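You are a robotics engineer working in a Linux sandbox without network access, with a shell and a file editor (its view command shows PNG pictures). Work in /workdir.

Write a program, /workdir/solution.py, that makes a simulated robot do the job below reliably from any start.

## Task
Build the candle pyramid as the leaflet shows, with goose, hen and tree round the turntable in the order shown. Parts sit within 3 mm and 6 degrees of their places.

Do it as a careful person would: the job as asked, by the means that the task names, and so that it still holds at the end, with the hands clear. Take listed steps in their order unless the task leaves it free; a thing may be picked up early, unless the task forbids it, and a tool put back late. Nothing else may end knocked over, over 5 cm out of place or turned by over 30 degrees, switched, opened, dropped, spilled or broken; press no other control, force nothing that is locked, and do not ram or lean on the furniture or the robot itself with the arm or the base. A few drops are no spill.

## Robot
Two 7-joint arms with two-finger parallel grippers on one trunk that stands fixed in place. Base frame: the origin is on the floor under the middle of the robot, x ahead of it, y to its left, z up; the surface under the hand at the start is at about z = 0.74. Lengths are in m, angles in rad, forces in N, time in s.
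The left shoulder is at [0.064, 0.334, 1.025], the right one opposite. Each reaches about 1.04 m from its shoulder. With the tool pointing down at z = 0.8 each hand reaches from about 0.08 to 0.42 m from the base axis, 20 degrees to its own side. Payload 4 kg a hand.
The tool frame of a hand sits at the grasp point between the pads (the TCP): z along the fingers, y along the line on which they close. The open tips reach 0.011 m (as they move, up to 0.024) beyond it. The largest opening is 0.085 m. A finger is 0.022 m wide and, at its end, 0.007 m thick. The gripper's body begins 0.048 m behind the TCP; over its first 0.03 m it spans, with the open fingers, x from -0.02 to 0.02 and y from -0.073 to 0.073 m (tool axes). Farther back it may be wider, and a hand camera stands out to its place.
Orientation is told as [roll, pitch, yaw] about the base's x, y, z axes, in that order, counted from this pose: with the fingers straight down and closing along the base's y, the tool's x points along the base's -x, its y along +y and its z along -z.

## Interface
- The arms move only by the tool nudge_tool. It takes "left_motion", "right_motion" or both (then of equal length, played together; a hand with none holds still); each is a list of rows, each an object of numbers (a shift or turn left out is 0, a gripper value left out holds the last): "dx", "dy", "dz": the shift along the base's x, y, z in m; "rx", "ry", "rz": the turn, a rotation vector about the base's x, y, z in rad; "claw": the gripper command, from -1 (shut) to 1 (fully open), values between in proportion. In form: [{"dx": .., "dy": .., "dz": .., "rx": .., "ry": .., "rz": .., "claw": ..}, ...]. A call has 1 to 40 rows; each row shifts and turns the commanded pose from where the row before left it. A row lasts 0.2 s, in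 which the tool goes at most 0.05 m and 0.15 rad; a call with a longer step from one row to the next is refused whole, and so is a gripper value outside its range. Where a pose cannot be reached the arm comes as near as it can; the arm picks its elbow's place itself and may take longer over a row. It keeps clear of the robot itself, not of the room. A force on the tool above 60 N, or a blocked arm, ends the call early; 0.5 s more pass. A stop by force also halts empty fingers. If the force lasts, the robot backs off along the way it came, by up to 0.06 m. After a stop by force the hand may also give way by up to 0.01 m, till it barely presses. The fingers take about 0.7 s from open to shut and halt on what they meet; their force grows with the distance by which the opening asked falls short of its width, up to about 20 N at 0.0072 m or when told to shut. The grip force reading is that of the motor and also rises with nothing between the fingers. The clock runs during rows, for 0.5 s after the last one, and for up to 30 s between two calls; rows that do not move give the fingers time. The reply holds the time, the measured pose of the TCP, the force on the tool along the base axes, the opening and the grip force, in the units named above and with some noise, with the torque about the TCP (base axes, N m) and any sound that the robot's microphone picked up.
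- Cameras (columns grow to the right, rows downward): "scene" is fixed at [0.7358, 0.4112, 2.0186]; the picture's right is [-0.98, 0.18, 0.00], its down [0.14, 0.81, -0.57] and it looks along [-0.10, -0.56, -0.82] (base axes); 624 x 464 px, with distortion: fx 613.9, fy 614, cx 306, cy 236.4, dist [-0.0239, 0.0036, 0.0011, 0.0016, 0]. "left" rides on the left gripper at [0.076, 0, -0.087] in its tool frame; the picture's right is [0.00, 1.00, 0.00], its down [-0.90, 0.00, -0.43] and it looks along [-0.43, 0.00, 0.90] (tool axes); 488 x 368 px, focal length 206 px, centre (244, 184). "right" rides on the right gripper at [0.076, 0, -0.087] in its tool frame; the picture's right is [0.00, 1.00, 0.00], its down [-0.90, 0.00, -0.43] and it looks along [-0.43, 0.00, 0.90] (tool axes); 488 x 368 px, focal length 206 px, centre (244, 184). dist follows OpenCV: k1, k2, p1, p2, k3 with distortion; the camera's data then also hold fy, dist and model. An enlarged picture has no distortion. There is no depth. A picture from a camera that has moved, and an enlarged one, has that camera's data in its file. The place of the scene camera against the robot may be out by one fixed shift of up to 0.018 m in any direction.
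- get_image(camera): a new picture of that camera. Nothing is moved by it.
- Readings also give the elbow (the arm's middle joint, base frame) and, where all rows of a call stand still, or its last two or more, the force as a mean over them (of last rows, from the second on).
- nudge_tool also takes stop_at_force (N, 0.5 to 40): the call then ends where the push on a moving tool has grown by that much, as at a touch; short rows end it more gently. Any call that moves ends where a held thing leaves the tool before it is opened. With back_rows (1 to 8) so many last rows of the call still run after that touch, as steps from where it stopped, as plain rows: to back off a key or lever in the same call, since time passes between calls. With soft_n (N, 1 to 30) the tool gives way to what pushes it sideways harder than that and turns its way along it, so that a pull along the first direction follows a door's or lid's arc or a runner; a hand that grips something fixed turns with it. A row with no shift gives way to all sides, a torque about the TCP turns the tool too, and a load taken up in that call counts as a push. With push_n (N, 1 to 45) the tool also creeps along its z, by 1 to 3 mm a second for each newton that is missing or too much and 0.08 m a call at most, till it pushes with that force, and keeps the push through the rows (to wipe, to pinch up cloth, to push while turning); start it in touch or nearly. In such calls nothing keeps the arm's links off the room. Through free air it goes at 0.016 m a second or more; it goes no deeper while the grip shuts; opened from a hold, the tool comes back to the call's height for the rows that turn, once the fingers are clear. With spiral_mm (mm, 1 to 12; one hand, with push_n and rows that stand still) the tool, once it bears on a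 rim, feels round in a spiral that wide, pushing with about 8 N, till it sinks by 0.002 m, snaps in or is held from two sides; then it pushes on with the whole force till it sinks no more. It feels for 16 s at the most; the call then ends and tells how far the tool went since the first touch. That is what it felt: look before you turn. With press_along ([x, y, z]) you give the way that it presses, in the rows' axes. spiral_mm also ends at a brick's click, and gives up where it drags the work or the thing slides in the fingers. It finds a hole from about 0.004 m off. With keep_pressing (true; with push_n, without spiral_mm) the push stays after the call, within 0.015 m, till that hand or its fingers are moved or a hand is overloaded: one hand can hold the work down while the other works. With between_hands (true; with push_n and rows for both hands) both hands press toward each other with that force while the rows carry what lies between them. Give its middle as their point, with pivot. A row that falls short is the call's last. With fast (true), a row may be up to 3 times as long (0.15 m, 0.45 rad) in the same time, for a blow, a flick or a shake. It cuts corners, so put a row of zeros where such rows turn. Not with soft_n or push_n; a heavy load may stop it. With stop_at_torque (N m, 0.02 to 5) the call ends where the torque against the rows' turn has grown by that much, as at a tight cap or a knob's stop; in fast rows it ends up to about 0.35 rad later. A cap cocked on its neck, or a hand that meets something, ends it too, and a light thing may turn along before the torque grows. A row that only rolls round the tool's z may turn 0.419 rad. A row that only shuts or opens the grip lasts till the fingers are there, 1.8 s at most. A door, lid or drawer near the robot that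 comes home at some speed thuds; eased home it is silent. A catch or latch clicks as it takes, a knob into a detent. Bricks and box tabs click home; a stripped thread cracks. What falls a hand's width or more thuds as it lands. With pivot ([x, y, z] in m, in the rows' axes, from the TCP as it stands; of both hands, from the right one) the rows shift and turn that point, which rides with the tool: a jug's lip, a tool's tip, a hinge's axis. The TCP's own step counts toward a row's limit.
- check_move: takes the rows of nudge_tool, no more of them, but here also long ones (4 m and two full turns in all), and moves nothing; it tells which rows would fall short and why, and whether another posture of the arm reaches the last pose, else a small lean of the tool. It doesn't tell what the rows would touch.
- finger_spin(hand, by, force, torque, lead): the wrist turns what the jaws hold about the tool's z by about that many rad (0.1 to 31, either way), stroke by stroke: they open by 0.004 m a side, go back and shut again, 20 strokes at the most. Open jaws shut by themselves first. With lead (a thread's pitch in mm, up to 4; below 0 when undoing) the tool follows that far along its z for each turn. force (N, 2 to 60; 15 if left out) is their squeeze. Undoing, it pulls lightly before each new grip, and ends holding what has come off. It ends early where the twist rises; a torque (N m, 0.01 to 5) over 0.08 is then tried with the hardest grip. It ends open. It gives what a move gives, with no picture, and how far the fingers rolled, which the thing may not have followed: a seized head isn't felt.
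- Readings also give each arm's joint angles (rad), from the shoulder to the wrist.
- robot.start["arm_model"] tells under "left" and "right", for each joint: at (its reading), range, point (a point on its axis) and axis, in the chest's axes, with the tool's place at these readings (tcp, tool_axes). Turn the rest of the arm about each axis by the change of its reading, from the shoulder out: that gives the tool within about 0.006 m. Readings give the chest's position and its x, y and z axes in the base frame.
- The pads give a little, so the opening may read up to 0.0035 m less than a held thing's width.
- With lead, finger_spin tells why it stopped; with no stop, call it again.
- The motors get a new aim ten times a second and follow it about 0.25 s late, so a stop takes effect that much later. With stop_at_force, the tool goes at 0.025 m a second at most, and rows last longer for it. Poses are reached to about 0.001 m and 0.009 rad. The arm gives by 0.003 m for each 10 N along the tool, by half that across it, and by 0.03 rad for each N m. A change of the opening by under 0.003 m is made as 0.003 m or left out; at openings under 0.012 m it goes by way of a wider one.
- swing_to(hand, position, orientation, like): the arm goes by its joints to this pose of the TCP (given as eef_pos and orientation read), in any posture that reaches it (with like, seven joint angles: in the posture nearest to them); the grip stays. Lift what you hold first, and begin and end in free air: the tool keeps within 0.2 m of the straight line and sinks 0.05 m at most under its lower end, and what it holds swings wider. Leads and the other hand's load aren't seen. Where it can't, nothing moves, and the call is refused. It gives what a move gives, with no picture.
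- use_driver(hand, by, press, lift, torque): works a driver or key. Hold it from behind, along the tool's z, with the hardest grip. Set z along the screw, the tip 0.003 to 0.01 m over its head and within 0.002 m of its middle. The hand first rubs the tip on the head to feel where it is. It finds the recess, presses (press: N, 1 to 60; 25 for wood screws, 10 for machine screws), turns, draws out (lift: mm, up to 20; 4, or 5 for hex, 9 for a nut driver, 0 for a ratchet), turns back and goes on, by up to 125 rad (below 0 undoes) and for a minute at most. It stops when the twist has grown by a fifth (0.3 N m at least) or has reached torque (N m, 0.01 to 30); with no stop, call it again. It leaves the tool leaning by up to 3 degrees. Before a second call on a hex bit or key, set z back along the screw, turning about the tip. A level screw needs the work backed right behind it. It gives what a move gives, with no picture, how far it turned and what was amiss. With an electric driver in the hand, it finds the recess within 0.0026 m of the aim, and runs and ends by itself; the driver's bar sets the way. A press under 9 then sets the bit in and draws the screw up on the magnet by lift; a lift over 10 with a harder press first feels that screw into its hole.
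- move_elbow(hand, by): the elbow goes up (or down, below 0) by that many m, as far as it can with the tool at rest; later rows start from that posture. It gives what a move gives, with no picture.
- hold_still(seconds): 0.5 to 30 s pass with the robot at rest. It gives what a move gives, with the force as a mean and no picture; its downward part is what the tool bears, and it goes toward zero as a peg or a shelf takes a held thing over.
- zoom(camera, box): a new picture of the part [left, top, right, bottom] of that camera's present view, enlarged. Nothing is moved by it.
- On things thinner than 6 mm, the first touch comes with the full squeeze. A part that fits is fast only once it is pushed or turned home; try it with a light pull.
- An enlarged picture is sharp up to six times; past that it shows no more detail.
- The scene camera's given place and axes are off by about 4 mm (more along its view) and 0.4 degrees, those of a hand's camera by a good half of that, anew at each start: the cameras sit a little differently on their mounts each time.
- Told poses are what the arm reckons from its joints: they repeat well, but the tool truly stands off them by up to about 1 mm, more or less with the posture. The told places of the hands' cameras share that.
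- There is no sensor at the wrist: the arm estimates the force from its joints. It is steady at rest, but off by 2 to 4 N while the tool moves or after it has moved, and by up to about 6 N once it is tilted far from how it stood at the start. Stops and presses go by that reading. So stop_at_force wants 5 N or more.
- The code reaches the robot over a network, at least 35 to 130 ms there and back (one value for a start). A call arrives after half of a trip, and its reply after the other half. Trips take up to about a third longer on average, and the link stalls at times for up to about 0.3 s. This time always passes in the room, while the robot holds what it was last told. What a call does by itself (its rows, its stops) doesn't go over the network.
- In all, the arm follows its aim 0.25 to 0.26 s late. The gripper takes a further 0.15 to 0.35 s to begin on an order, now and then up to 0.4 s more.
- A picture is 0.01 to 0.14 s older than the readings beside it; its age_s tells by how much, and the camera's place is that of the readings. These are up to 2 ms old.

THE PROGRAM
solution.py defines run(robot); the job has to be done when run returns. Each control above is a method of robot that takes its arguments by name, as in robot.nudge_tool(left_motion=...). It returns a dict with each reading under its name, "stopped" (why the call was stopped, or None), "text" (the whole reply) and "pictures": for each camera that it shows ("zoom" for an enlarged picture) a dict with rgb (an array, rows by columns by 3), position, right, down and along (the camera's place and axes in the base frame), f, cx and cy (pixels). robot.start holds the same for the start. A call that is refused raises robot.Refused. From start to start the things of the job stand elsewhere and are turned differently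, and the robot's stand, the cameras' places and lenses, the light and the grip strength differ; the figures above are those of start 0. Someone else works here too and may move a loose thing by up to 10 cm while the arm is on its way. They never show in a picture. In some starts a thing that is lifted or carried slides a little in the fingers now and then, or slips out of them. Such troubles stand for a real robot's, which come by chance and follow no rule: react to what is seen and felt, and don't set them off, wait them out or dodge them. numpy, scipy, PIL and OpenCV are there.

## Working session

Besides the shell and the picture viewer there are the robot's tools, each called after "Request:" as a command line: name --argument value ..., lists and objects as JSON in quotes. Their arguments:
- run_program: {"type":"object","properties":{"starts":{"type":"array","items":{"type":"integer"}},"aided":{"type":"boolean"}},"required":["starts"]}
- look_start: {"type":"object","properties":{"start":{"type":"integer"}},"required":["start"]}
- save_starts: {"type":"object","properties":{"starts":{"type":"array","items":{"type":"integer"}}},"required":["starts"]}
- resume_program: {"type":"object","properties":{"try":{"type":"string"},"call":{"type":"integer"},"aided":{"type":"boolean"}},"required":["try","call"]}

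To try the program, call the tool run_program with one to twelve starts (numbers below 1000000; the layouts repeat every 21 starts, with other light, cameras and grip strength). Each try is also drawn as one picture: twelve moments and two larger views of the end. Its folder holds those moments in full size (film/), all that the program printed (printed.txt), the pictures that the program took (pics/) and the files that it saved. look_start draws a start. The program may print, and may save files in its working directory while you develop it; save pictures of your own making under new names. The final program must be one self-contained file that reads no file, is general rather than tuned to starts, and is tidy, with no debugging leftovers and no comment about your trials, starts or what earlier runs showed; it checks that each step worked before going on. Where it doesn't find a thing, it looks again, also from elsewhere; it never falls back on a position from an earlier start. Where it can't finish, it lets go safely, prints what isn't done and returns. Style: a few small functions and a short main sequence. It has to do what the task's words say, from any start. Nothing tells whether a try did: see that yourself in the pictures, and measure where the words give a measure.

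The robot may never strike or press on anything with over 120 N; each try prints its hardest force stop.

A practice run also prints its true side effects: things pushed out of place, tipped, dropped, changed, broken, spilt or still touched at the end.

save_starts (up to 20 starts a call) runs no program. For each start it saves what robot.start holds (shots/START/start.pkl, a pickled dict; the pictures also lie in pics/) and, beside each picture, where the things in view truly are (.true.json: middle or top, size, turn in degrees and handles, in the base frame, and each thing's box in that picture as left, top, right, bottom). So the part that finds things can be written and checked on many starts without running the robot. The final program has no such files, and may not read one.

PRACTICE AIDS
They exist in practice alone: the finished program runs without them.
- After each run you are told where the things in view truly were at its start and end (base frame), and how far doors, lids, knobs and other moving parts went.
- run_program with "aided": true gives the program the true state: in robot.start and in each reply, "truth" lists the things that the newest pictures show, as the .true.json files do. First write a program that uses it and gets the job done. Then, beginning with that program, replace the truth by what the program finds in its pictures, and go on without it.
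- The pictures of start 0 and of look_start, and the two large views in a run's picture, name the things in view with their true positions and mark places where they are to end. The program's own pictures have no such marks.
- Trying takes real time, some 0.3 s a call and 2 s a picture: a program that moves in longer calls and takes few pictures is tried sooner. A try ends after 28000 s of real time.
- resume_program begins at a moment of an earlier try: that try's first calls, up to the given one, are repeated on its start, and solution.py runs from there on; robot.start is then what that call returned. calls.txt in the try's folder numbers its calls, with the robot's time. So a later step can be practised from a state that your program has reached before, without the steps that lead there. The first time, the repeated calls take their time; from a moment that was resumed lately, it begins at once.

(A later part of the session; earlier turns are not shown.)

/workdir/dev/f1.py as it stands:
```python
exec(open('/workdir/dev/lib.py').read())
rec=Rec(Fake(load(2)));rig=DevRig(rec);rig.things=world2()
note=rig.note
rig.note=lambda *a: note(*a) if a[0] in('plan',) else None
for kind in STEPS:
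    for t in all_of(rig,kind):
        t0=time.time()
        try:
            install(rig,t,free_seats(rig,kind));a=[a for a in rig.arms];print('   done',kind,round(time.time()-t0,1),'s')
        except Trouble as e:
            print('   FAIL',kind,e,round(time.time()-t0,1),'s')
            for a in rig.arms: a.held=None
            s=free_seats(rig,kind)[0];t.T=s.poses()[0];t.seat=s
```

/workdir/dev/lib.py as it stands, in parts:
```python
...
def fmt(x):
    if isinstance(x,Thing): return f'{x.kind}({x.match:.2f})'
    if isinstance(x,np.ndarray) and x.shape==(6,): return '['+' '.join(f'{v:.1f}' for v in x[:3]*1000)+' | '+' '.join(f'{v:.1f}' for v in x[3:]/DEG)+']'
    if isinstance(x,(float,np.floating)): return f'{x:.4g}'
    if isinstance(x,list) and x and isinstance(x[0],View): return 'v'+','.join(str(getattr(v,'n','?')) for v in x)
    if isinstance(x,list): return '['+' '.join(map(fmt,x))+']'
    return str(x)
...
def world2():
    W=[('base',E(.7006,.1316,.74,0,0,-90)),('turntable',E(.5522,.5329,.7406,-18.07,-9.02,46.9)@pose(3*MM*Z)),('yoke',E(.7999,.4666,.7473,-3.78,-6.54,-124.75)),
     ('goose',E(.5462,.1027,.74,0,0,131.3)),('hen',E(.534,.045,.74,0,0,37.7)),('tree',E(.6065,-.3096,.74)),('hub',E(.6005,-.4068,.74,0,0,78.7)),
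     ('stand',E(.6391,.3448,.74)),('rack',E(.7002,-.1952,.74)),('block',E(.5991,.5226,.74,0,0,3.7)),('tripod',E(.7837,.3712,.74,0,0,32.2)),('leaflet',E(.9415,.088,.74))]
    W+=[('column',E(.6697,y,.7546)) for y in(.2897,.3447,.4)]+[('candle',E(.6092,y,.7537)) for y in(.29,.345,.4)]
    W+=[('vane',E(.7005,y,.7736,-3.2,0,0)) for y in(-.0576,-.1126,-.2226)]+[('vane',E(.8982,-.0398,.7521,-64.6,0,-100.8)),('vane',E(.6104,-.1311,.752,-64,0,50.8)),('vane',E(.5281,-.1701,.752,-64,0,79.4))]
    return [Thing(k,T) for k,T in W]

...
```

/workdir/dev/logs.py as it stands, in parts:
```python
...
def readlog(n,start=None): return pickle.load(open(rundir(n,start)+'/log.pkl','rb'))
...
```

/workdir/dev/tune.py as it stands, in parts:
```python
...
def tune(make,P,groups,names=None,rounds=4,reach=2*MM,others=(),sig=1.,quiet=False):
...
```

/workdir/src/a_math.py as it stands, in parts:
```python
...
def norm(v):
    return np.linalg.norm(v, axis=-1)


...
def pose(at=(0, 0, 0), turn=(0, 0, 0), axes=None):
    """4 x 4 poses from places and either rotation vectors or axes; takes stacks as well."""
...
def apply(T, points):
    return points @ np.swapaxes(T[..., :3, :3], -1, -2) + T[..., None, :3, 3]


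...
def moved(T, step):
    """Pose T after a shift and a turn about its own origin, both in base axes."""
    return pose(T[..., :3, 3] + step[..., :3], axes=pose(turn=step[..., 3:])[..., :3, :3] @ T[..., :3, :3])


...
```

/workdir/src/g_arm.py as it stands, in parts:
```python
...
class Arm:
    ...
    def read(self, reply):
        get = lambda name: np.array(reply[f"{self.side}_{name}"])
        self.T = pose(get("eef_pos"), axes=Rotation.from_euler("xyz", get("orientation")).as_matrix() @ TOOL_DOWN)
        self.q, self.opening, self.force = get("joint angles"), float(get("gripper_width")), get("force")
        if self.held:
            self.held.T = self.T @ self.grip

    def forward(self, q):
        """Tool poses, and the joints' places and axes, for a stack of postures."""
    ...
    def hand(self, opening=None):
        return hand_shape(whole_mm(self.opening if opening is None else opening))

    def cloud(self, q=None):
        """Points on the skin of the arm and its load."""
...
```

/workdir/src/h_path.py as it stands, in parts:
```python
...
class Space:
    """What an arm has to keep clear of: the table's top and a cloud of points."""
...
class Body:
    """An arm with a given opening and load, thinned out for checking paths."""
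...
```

```bash
cd /workdir
cat > dev/t13.py <<'EOF'
exec(open('/workdir/dev/tune.py').read())
for s in (2,23):
    st,log=readlog(9,s);arms={k:Arm(st,k) for k in('left','right')}
    for i,(name,k,r,tag,dt) in enumerate(log):
        if 'refused' in r:
            a=arms[k['hand']];print(s,i,a.q.round(2),np.round(k['like'],2),a.T[:3,3],k['position'],r)
            Q=np.linspace(a.q,k['like'],11);print(a.forward(Q)[0][:,:3,3].T.round(3));print(a.forward(Q)[1][:,3].T.round(3));o=arms['right'];print('other',o.q.round(2),o.T[:3,3])
        if 'left_eef_pos' in r:
            for a in arms.values(): a.read(r)
st,log=readlog(9,44);arms={k:Arm(st,k) for k in('left','right')};cmd={}
for i,(name,k,r,tag,dt) in enumerate(log):
    if 'left_eef_pos' not in r: continue
    old={h:a.T for h,a in arms.items()}
    for a in arms.values(): a.read(r)
    if name=='swing_to':
        cmd[k['hand']]=pose(k['position'],axes=Rotation.from_euler('xyz',k['orientation']).as_matrix()@TOOL_DOWN);h=k['hand']
        if 145<i<222: print(i,'swing',h,fmt(gap(cmd[h],arms[h].T)),(arms[h].q-k['like']).round(2))
    if name=='nudge_tool':
        h='left' if 'left_motion' in k else 'right';T=old[h];C=cmd.get(h,T)
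        for row in k[h+'_motion']:
            d=np.array([row.get(n,0) for n in("dx","dy","dz","rx","ry","rz")],float);T=moved(T,d);C=moved(C,d)
        cmd[h]=C
        if 145<i<222: print(i,h,len(k[h+'_motion']),'step',fmt(gap(old[h],T)),'err meas-based',fmt(gap(T,arms[h].T)),'cmd-based',fmt(gap(C,arms[h].T)),r[h+'_force'])
EOF
python dev/t13.py
```

```text
2 60 [ 0.28  0.54 -0.1   2.06  1.03  0.09 -1.15] [ 0.66  0.7  -0.04  1.83  1.16  0.9  -2.04] [0.5558 0.1518 0.8485] [0.5695549087041845, 0.18821672157846026, 0.873288181639774] {'refused': 'it found no way there; nothing moved'}
[[0.556 0.556 0.556 0.557 0.559 0.56  0.562 0.564 0.566 0.568 0.57 ]
 [0.152 0.157 0.163 0.168 0.173 0.178 0.182 0.185 0.187 0.188 0.188]
 [0.848 0.842 0.837 0.835 0.835 0.837 0.841 0.846 0.853 0.863 0.873]]
[[0.268 0.271 0.274 0.276 0.278 0.279 0.279 0.279 0.279 0.277 0.276]
 [0.275 0.265 0.255 0.245 0.235 0.224 0.213 0.202 0.191 0.18  0.168]
 [1.386 1.383 1.379 1.376 1.372 1.368 1.364 1.36  1.356 1.352 1.348]]
other [-0.12  1.14 -0.02  1.23 -1.28  1.4   0.85] [ 0.6635 -0.1001  0.8819]
23 71 [-0.34  0.88 -0.49  2.33 -2.45  0.73 -2.72] [ 0.07  0.59 -0.24  2.17 -1.98  0.13 -1.28] [0.5217 0.1174 0.8367] [0.5053130949435096, 0.14275739681234012, 0.8150829079613227] {'refused': 'it found no way there; nothing moved'}
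[[0.521 0.512 0.504 0.498 0.493 0.49  0.489 0.49  0.493 0.498 0.505]
 [0.118 0.111 0.107 0.105 0.106 0.108 0.113 0.119 0.126 0.134 0.143]
 [0.837 0.83  0.824 0.818 0.813 0.809 0.806 0.805 0.806 0.81  0.815]]
[[0.362 0.359 0.355 0.35  0.344 0.338 0.33  0.322 0.314 0.304 0.294]
 [0.443 0.429 0.414 0.4   0.387 0.374 0.362 0.35  0.339 0.329 0.32 ]
 [1.295 1.304 1.313 1.321 1.33  1.338 1.345 1.353 1.36  1.367 1.374]]
other [ 0.06  1.12 -0.02  1.18 -1.3   1.24  0.21] [0.6712 0.0012 0.8768]
146 swing right [-0.2 0.1 0.3 | -0.1 -0.2 0.1] [ 0.01 -0.    0.01  0.   -0.   -0.01 -0.  ]
147 swing right [-0.2 -0.1 0.3 | -0.1 -0.1 -0.2] [ 0.01 -0.    0.02  0.   -0.   -0.   -0.  ]
148 swing left [0.6 -0.1 -0.1 | 0.1 0.0 0.0] [ 0.  0.  0. -0.  0.  0. -0.]
151 left 3 step [9.7 -18.1 -36.2 | -0.5 0.1 0.6] err meas-based [-0.5 -0.4 0.8 | -0.0 -0.4 -0.2] cmd-based [0.1 -0.4 0.8 | 0.1 -0.3 -0.1] [0.8, 1.3, -0.6]
152 left 3 step [3.6 -5.5 -12.8 | 0.0 0.4 0.2] err meas-based [-0.6 1.1 -0.8 | -0.1 0.3 -0.2] cmd-based [-0.5 0.7 0.0 | 0.0 -0.0 -0.3] [0.4, 0.2, 0.0]
153 left 1 step [0.0 0.0 0.0 | 0.0 0.0 0.0] err meas-based [0.3 -1.0 0.6 | -0.0 -0.0 0.5] cmd-based [-0.2 -0.3 0.6 | 0.0 -0.1 0.2] [0.5, 0.7, 1.3]
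154 left 4 step [0.1 0.2 35.0 | 0.0 0.0 0.0] err meas-based [-0.3 0.6 -0.3 | 0.0 0.0 0.0] cmd-based [-0.5 0.3 0.3 | 0.0 -0.1 0.2] [0.4, -0.2, -1.8]
155 swing right [0.6 -0.3 -0.5 | -0.1 -0.1 -0.2] [ 0.  0.  0.  0.  0. -0. -0.]
156 swing right [-0.5 -0.4 0.4 | 0.1 -0.2 -0.1] [ 0.   -0.01  0.01  0.01 -0.02 -0.01  0.01]
157 swing left [-0.5 -0.0 0.0 | 0.2 0.1 0.2] [-0.01 -0.   -0.02  0.    0.01 -0.01 -0.01]
158 swing left [-0.0 0.9 0.9 | 0.1 0.0 -0.1] [-0.01  0.   -0.   -0.    0.    0.   -0.  ]
159 swing left [0.4 -0.3 -0.1 | 0.0 0.1 0.1] [-0. -0. -0. -0.  0. -0. -0.]
163 left 2 step [1.1 0.7 -18.9 | -0.0 0.8 0.0] err meas-based [-0.7 0.3 -0.3 | -0.1 -0.2 -0.0] cmd-based [-0.3 0.1 -0.4 | -0.1 -0.2 0.1] [-0.8, 0.9, 0.8]
167 left 1 step [0.6 -0.4 0.3 | 0.1 0.6 0.0] err meas-based [0.4 0.4 0.9 | 0.3 0.2 -0.0] cmd-based [0.1 0.5 0.4 | 0.2 -0.0 0.1] [-0.2, 1.1, 0.7]
171 left 1 step [-0.3 -0.1 -0.7 | -0.3 -0.3 -0.0] err meas-based [0.0 -0.3 -0.8 | -0.2 0.3 0.1] cmd-based [0.1 0.2 -0.3 | 0.0 0.3 0.1] [0.4, 0.9, 0.7]
175 left 1 step [-0.0 0.3 0.5 | 0.2 -0.2 -0.0] err meas-based [-0.1 -0.8 0.9 | -0.1 -0.3 -0.0] cmd-based [0.0 -0.6 0.6 | -0.1 -0.1 0.1] [0.9, 1.2, 0.3]
176 left 8 step [0.1 0.9 -10.9 | 0.1 0.3 0.0] err meas-based [0.9 0.4 2.1 | 0.0 -0.1 -0.1] cmd-based [0.9 -0.2 2.7 | -0.1 -0.2 0.0] [0.5, 1.3, 4.7]
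180 left 1 step [0.0 0.0 0.0 | 0.0 0.0 0.0] err meas-based [-1.3 -0.1 -2.9 | 0.0 0.2 0.1] cmd-based [-0.4 -0.3 -0.2 | -0.1 -0.0 0.1] [0.0, 1.9, -0.4]
181 left 2 step [-3.4 7.0 14.6 | 0.0 0.0 0.0] err meas-based [0.6 0.7 0.2 | 0.1 -0.1 -0.0] cmd-based [0.2 0.4 0.0 | 0.0 -0.1 0.1] [-0.2, -0.2, -0.7]
182 left 2 step [-8.0 16.3 34.0 | 0.0 0.0 0.0] err meas-based [-0.8 -0.3 0.1 | -0.0 -0.0 0.0] cmd-based [-0.6 0.1 0.2 | 0.0 -0.2 0.1] [-0.7, 1.3, 0.2]
186 right 1 step [0.0 0.0 0.0 | 0.0 0.0 0.0] err meas-based [0.1 -0.1 0.0 | 0.0 0.0 0.0] cmd-based [-0.4 -0.7 0.3 | 0.0 -0.1 -0.1] [1.2, -0.2, 3.9]
187 swing left [-0.2 0.8 -0.3 | 0.0 0.0 -0.1] [ 0.02 -0.    0.03  0.   -0.01 -0.    0.01]
188 swing right [-0.5 0.0 0.3 | 0.1 -0.1 0.1] [-0.01 -0.   -0.03  0.01  0.04 -0.01 -0.02]
189 swing right [-0.9 0.1 0.2 | -0.1 -0.2 0.1] [ 0.   -0.    0.    0.01  0.01  0.   -0.  ]
190 swing right [0.1 -0.1 -0.1 | -0.1 -0.1 0.1] [-0.    0.   -0.01 -0.    0.01 -0.   -0.  ]
193 right 3 step [29.5 8.1 -29.6 | -0.2 0.1 -0.2] err meas-based [0.5 -0.2 0.1 | 0.1 -0.0 0.0] cmd-based [0.5 -0.2 0.0 | -0.0 -0.2 0.2] [-1.7, 2.3, 1.4]
194 right 3 step [8.9 2.6 -9.8 | -0.1 0.0 -0.0] err meas-based [-0.5 -0.6 -0.7 | 0.0 0.3 -0.3] cmd-based [0.0 -0.8 -0.7 | -0.0 0.1 -0.1] [-2.5, 1.7, 1.9]
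195 right 1 step [0.0 0.0 0.0 | 0.0 0.0 0.0] err meas-based [-0.1 0.2 0.5 | 0.0 0.0 0.0] cmd-based [-0.1 -0.6 -0.2 | -0.0 0.1 -0.1] [-2.6, 1.4, 1.5]
196 right 4 step [-0.0 0.2 35.0 | 0.0 0.0 0.0] err meas-based [0.5 -0.2 0.2 | 0.0 0.0 0.0] cmd-based [0.4 -0.8 0.0 | -0.0 0.1 -0.1] [-1.8, 2.0, -0.1]
197 swing left [0.7 0.3 -0.2 | -0.0 0.1 0.2] [ 0.01 -0.01  0.02 -0.   -0.02  0.01  0.01]
198 swing right [-0.8 -0.5 0.4 | 0.2 -0.0 -0.0] [ 0.01 -0.    0.03  0.01 -0.02  0.01  0.01]
199 swing right [-0.4 -0.3 0.4 | 0.1 -0.0 0.1] [-0.   -0.   -0.    0.    0.01  0.   -0.  ]
203 right 3 step [1.4 -1.5 -20.5 | 0.3 0.1 0.0] err meas-based [-0.0 -0.4 -1.2 | -0.3 -0.1 -0.0] cmd-based [-0.4 -0.7 -0.7 | -0.2 -0.2 0.1] [-3.4, 1.8, 1.9]
207 right 1 step [0.1 0.1 0.6 | 0.5 0.1 0.0] err meas-based [0.2 -0.1 1.5 | 0.1 0.1 -0.1] cmd-based [-0.1 -0.8 0.8 | -0.1 -0.1 0.0] [-2.7, 1.6, 0.3]
211 right 1 step [-0.3 0.2 -1.3 | 0.0 0.0 0.0] err meas-based [-0.3 0.8 -0.6 | -0.1 -0.1 -0.0] cmd-based [-0.5 -0.1 0.2 | -0.2 -0.2 0.0] [-2.7, 1.4, 1.3]
215 right 1 step [0.3 -0.9 0.6 | 0.0 0.0 0.0] err meas-based [0.1 -0.5 -0.4 | 0.4 0.1 0.0] cmd-based [-0.3 -0.6 -0.2 | 0.2 -0.1 0.0] [-2.7, 1.9, 0.8]
216 right 12 step [-0.1 0.5 -17.6 | -0.4 -0.1 -0.0] err meas-based [0.4 0.1 3.1 | -0.1 -0.1 -0.0] cmd-based [0.1 -0.5 2.9 | 0.1 -0.2 -0.0] [-3.9, 0.9, 5.5]
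220 right 1 step [0.0 0.0 0.0 | 0.0 0.0 0.0] err meas-based [0.0 0.0 -0.1 | 0.1 -0.0 0.1] cmd-based [0.1 -0.5 2.8 | 0.2 -0.2 0.1] [-2.6, 1.8, 1.8]
221 right 2 step [-11.6 -0.1 11.7 | 0.0 0.0 0.0] err meas-based [0.2 -0.7 -2.7 | 0.0 0.0 0.0] cmd-based [0.3 -1.2 0.0 | 0.2 -0.2 0.1] [-1.0, 1.6, -0.2]
```

```bash
cd /workdir; cat > dev/t13.py <<'EOF'
exec(open('/workdir/dev/tune.py').read())
rows=[]
for n,s in ((9,2),(9,23),(9,44),(8,2)):
    st,log=readlog(n,s);arms={k:Arm(st,k) for k in('left','right')};clock=0
    for i,(name,k,r,tag,dt) in enumerate(log):
        if name=='swing_to':
            a=arms[k['hand']];o=arms['left' if k['hand']=='right' else 'right'];Q=np.linspace(a.q,k['like'],21);T=a.forward(Q)[0];w=T[:,:3,3]
            room=Body(a,Space(-1,[o.cloud()])).room(Q,.3).min()
            tips=apply(T,a.hand().corners)[...,2].min()
            rows.append(('REF' if 'refused' in r else 'ok',s,i,round(w[[0,-1],2].min()-w[:,2].min(),3),round(norm(w-np.linspace(w[0],w[-1],21)).max(),3),round(w[:,2].min(),3),round(tips,3),round(room,3),round(abs(Q[[0,-1],5]).min(),2),round(a.opening,3),round(abs(Q[-1]-Q[0]).max(),2),round(r.get('clock',clock)-clock,1)))
        if 'left_eef_pos' in r:
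            clock=r['clock']
            for a in arms.values(): a.read(r)
print('res start call dip dev zmin tipmin room q6 open dq dt')
for r in rows:
    if r[0]=='REF' or r[3]>.004 or r[6]<.8 or r[7]<.06 or r[8]<.2: print(*r)
print(len(rows))
EOF
python dev/t13.py; sed -n 50,62p runs/009_start2/calls.txt | cut -c1-250
```

```text
res start call dip dev zmin tipmin room q6 open dq dt
ok 2 2 0.023 0.046 0.917 0.896 0.06 0.98 0.085 0.89 3.3
ok 2 4 0.0 0.035 0.845 0.831 0.059 0.87 0.085 0.81 3.4
ok 2 12 0.005 0.023 0.818 0.794 0.3 1.07 0.085 0.53 2.7
ok 2 47 0.0 0.08 0.899 0.873 0.056 0.51 0.029 0.68 5.4
ok 2 50 0.0 0.012 0.798 0.776 0.244 1.23 0.029 0.45 1.9
ok 2 58 0.0 0.014 0.805 0.783 0.187 0.7 0.016 0.6 3.9
ok 2 59 0.0 0.019 0.849 0.821 0.198 0.1 0.016 0.8 4.3
REF 2 60 0.013 0.025 0.835 0.806 0.195 0.09 0.016 0.89 0.0
ok 23 3 0.001 0.013 0.881 0.858 0.055 0.51 0.085 0.79 3.1
ok 23 5 0.0 0.02 0.861 0.843 0.057 0.52 0.085 0.71 3.0
ok 23 13 0.005 0.023 0.818 0.795 0.3 1.14 0.085 0.53 2.7
ok 23 62 0.0 0.001 0.798 0.776 0.3 0.88 0.03 0.13 1.2
ok 23 70 0.0 0.002 0.806 0.784 0.137 0.73 0.016 0.15 2.7
REF 23 71 0.01 0.036 0.805 0.775 0.144 0.13 0.016 1.44 0.0
ok 44 2 0.023 0.046 0.917 0.896 0.054 0.98 0.085 0.89 3.3
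ok 44 4 0.0 0.035 0.845 0.831 0.054 0.87 0.085 0.81 3.3
ok 44 12 0.005 0.023 0.818 0.794 0.3 1.07 0.085 0.54 2.8
ok 44 59 0.0 0.062 0.931 0.895 0.028 1.0 0.085 0.86 3.2
ok 44 60 0.0 0.036 0.979 0.939 0.044 1.16 0.085 0.85 3.2
ok 44 63 0.005 0.061 1.005 0.978 0.3 0.26 0.03 1.1 3.5
ok 44 64 0.0 0.012 0.798 0.776 0.3 1.23 0.03 0.45 1.9
ok 44 72 0.0 0.079 0.881 0.821 0.035 1.21 0.085 0.97 3.5
ok 44 73 0.0 0.013 0.805 0.783 0.03 1.13 0.016 0.45 11.2
ok 44 74 0.0 0.029 0.938 0.911 0.077 0.01 0.016 1.13 4.2
ok 44 75 0.0 0.031 0.938 0.911 0.075 0.0 0.016 1.14 4.4
ok 44 105 0.0 0.026 0.861 0.814 0.042 0.96 0.085 1.11 20.2
ok 44 106 0.009 0.04 0.853 0.812 0.035 0.91 0.085 1.25 3.9
ok 44 108 0.004 0.015 0.825 0.794 0.3 1.28 0.027 0.63 2.7
ok 44 115 0.009 0.116 0.906 0.872 0.075 0.85 0.085 1.42 34.8
ok 44 116 0.0 0.131 0.916 0.875 0.03 1.18 0.085 1.41 4.9
ok 44 117 0.0 0.012 0.832 0.791 0.024 1.42 0.085 0.46 1.8
ok 44 118 0.0 0.001 0.812 0.782 0.023 1.21 0.017 0.07 1.3
ok 44 119 0.0 0.005 0.856 0.826 0.031 0.96 0.016 0.75 2.9
ok 44 146 0.0 0.077 0.832 0.791 0.044 1.38 0.085 0.93 3.6
ok 44 147 0.0 0.048 0.936 0.893 0.042 1.33 0.085 0.93 3.4
ok 44 155 0.0 0.029 1.044 1.034 0.053 0.89 0.085 0.53 2.7
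ok 44 156 0.0 0.031 0.922 0.876 0.021 0.88 0.085 0.52 2.0
ok 44 157 0.0 0.013 0.826 0.794 0.019 0.78 0.027 0.8 8.7
ok 44 158 0.0 0.058 0.99 0.959 0.022 0.87 0.027 0.68 2.4
ok 44 197 0.001 0.049 0.911 0.88 0.033 1.31 0.036 0.76 3.1
ok 44 198 0.0 0.002 0.864 0.838 0.057 0.76 0.015 0.25 1.8
ok 2 16 0.008 0.025 1.01 0.988 0.145 1.52 0.085 1.3 4.7
ok 2 22 0.012 0.059 0.924 0.898 0.294 1.36 0.085 0.81 3.1
ok 2 24 0.022 0.028 0.915 0.899 0.296 1.18 0.085 0.66 2.9
ok 2 33 0.0 0.001 0.828 0.79 0.3 0.84 0.085 0.17 1.1
ok 2 35 0.0 0.01 0.827 0.789 0.3 0.85 0.085 0.26 1.9
ok 2 36 0.016 0.026 0.98 0.944 0.3 1.02 0.085 0.68 2.5
ok 2 41 0.0 0.052 0.953 0.909 0.3 0.1 0.085 0.88 3.3
ok 2 42 0.0 0.034 0.922 0.878 0.3 0.1 0.085 0.93 3.4
ok 2 57 0.005 0.049 0.893 0.847 0.3 1.36 0.085 0.56 2.6
ok 2 58 0.004 0.102 0.822 0.798 0.3 1.48 0.085 1.23 4.2
ok 2 61 0.007 0.07 0.873 0.839 0.199 1.39 0.085 1.53 5.1
ok 2 73 0.013 0.048 0.823 0.801 0.3 0.58 0.085 1.0 3.8
ok 2 80 0.025 0.069 0.848 0.83 0.3 0.76 0.085 1.13 4.0
ok 2 83 0.026 0.044 0.869 0.846 0.3 0.9 0.085 0.82 3.4
ok 2 86 0.021 0.026 0.828 0.795 0.3 0.39 0.085 0.53 2.5
ok 2 89 0.004 0.029 0.818 0.791 0.3 0.32 0.085 0.96 3.8
ok 2 91 0.005 0.032 0.832 0.794 0.3 0.18 0.085 0.87 3.6
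ok 2 92 0.0 0.003 0.847 0.806 0.3 0.17 0.085 0.24 1.5
ok 2 94 0.013 0.027 0.833 0.797 0.3 0.37 0.085 0.55 2.4
ok 2 96 0.016 0.027 0.846 0.815 0.3 0.58 0.085 0.83 3.2
ok 2 102 0.024 0.048 0.841 0.817 0.3 1.11 0.085 1.09 4.0
164
50 78.2 s swing_to
51 80.1 s swing_to
52 80.2 s zoom
53 80.2 s zoom
54 81.5 s nudge_tool
55 82.6 s nudge_tool
56 83.8 s nudge_tool
57 85.1 s nudge_tool
58 86.5 s swing_to
59 90.4 s swing_to
60 94.7 s swing_to
```

View /workdir/runs/009_start2/film.png

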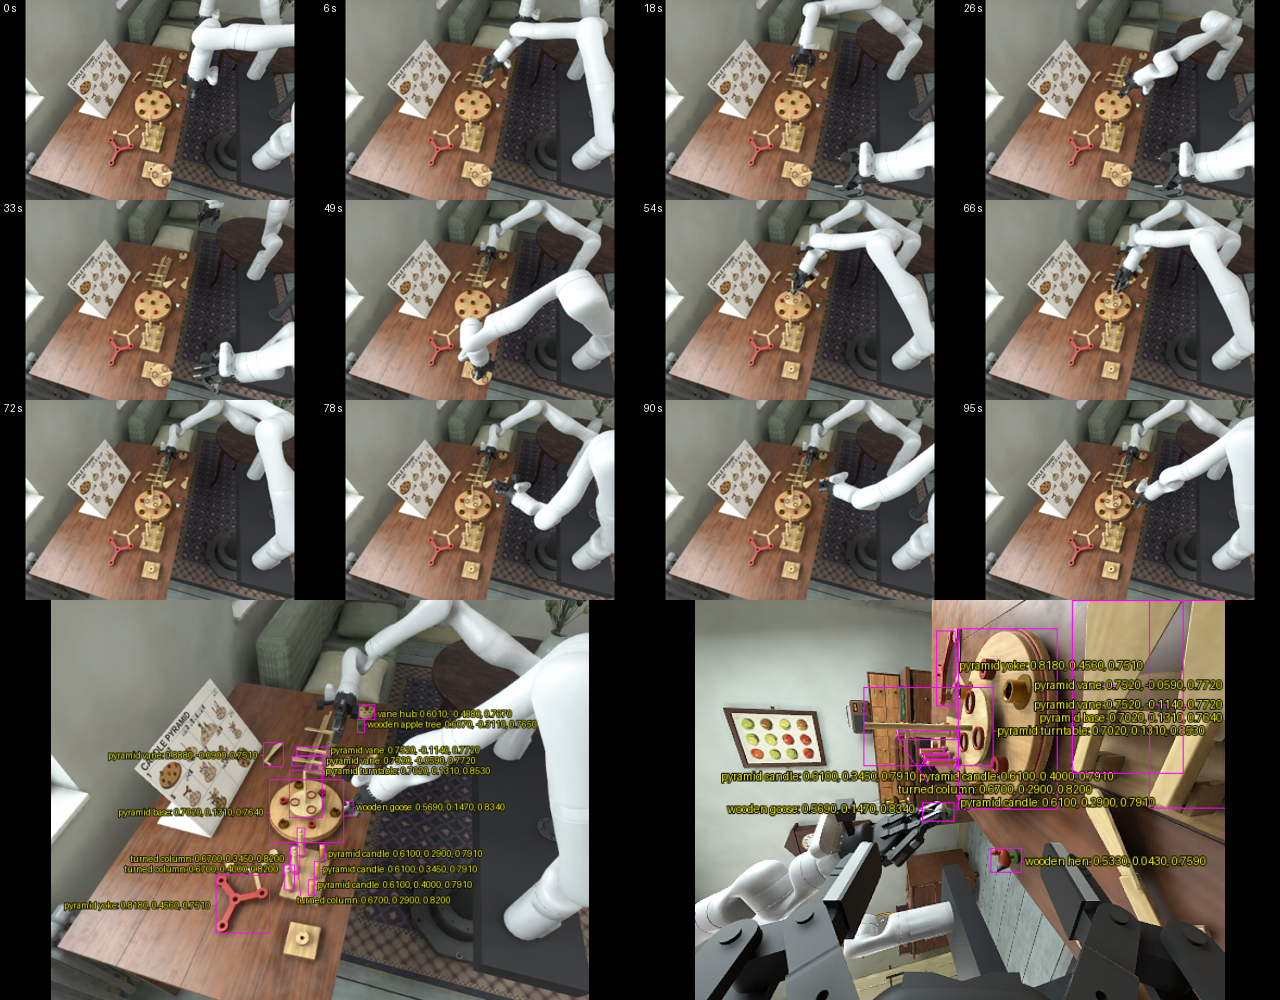

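```bash
cd /workdir; ls; wc -l src/*.py dev/*.py
```

```text
__pycache__
dev
kin_probe.py
pics
runs
shots
solution.py
src
start0
tmp
tools.py
    78 src/a_math.py
   124 src/b_solid.py
   117 src/c_shapes.py
   108 src/d_view.py
    90 src/e_fit.py
   155 src/g_arm.py
    84 src/h_path.py
   180 src/i_grasp.py
   161 src/j_rig.py
   270 src/k_task.py
    89 dev/c_shapes_tunable.py
    39 dev/explore1.py
    46 dev/explore2.py
    13 dev/f1.py
    17 dev/f2.py
    71 dev/k0.py
    74 dev/lib.py
    25 dev/logs.py
    18 dev/m0.py
    53 dev/m1.py
    23 dev/p1.py
     9 dev/show.py
    21 dev/t1.py
    22 dev/t10.py
     4 dev/t11.py
     8 dev/t12.py
    17 dev/t13.py
    37 dev/t2.py
    21 dev/t3.py
     3 dev/t4.py
    28 dev/t5.py
     6 dev/t6.py
    23 dev/t7.py
    27 dev/t8.py
    34 dev/t9.py
   107 dev/tune.py
  2202 total
```

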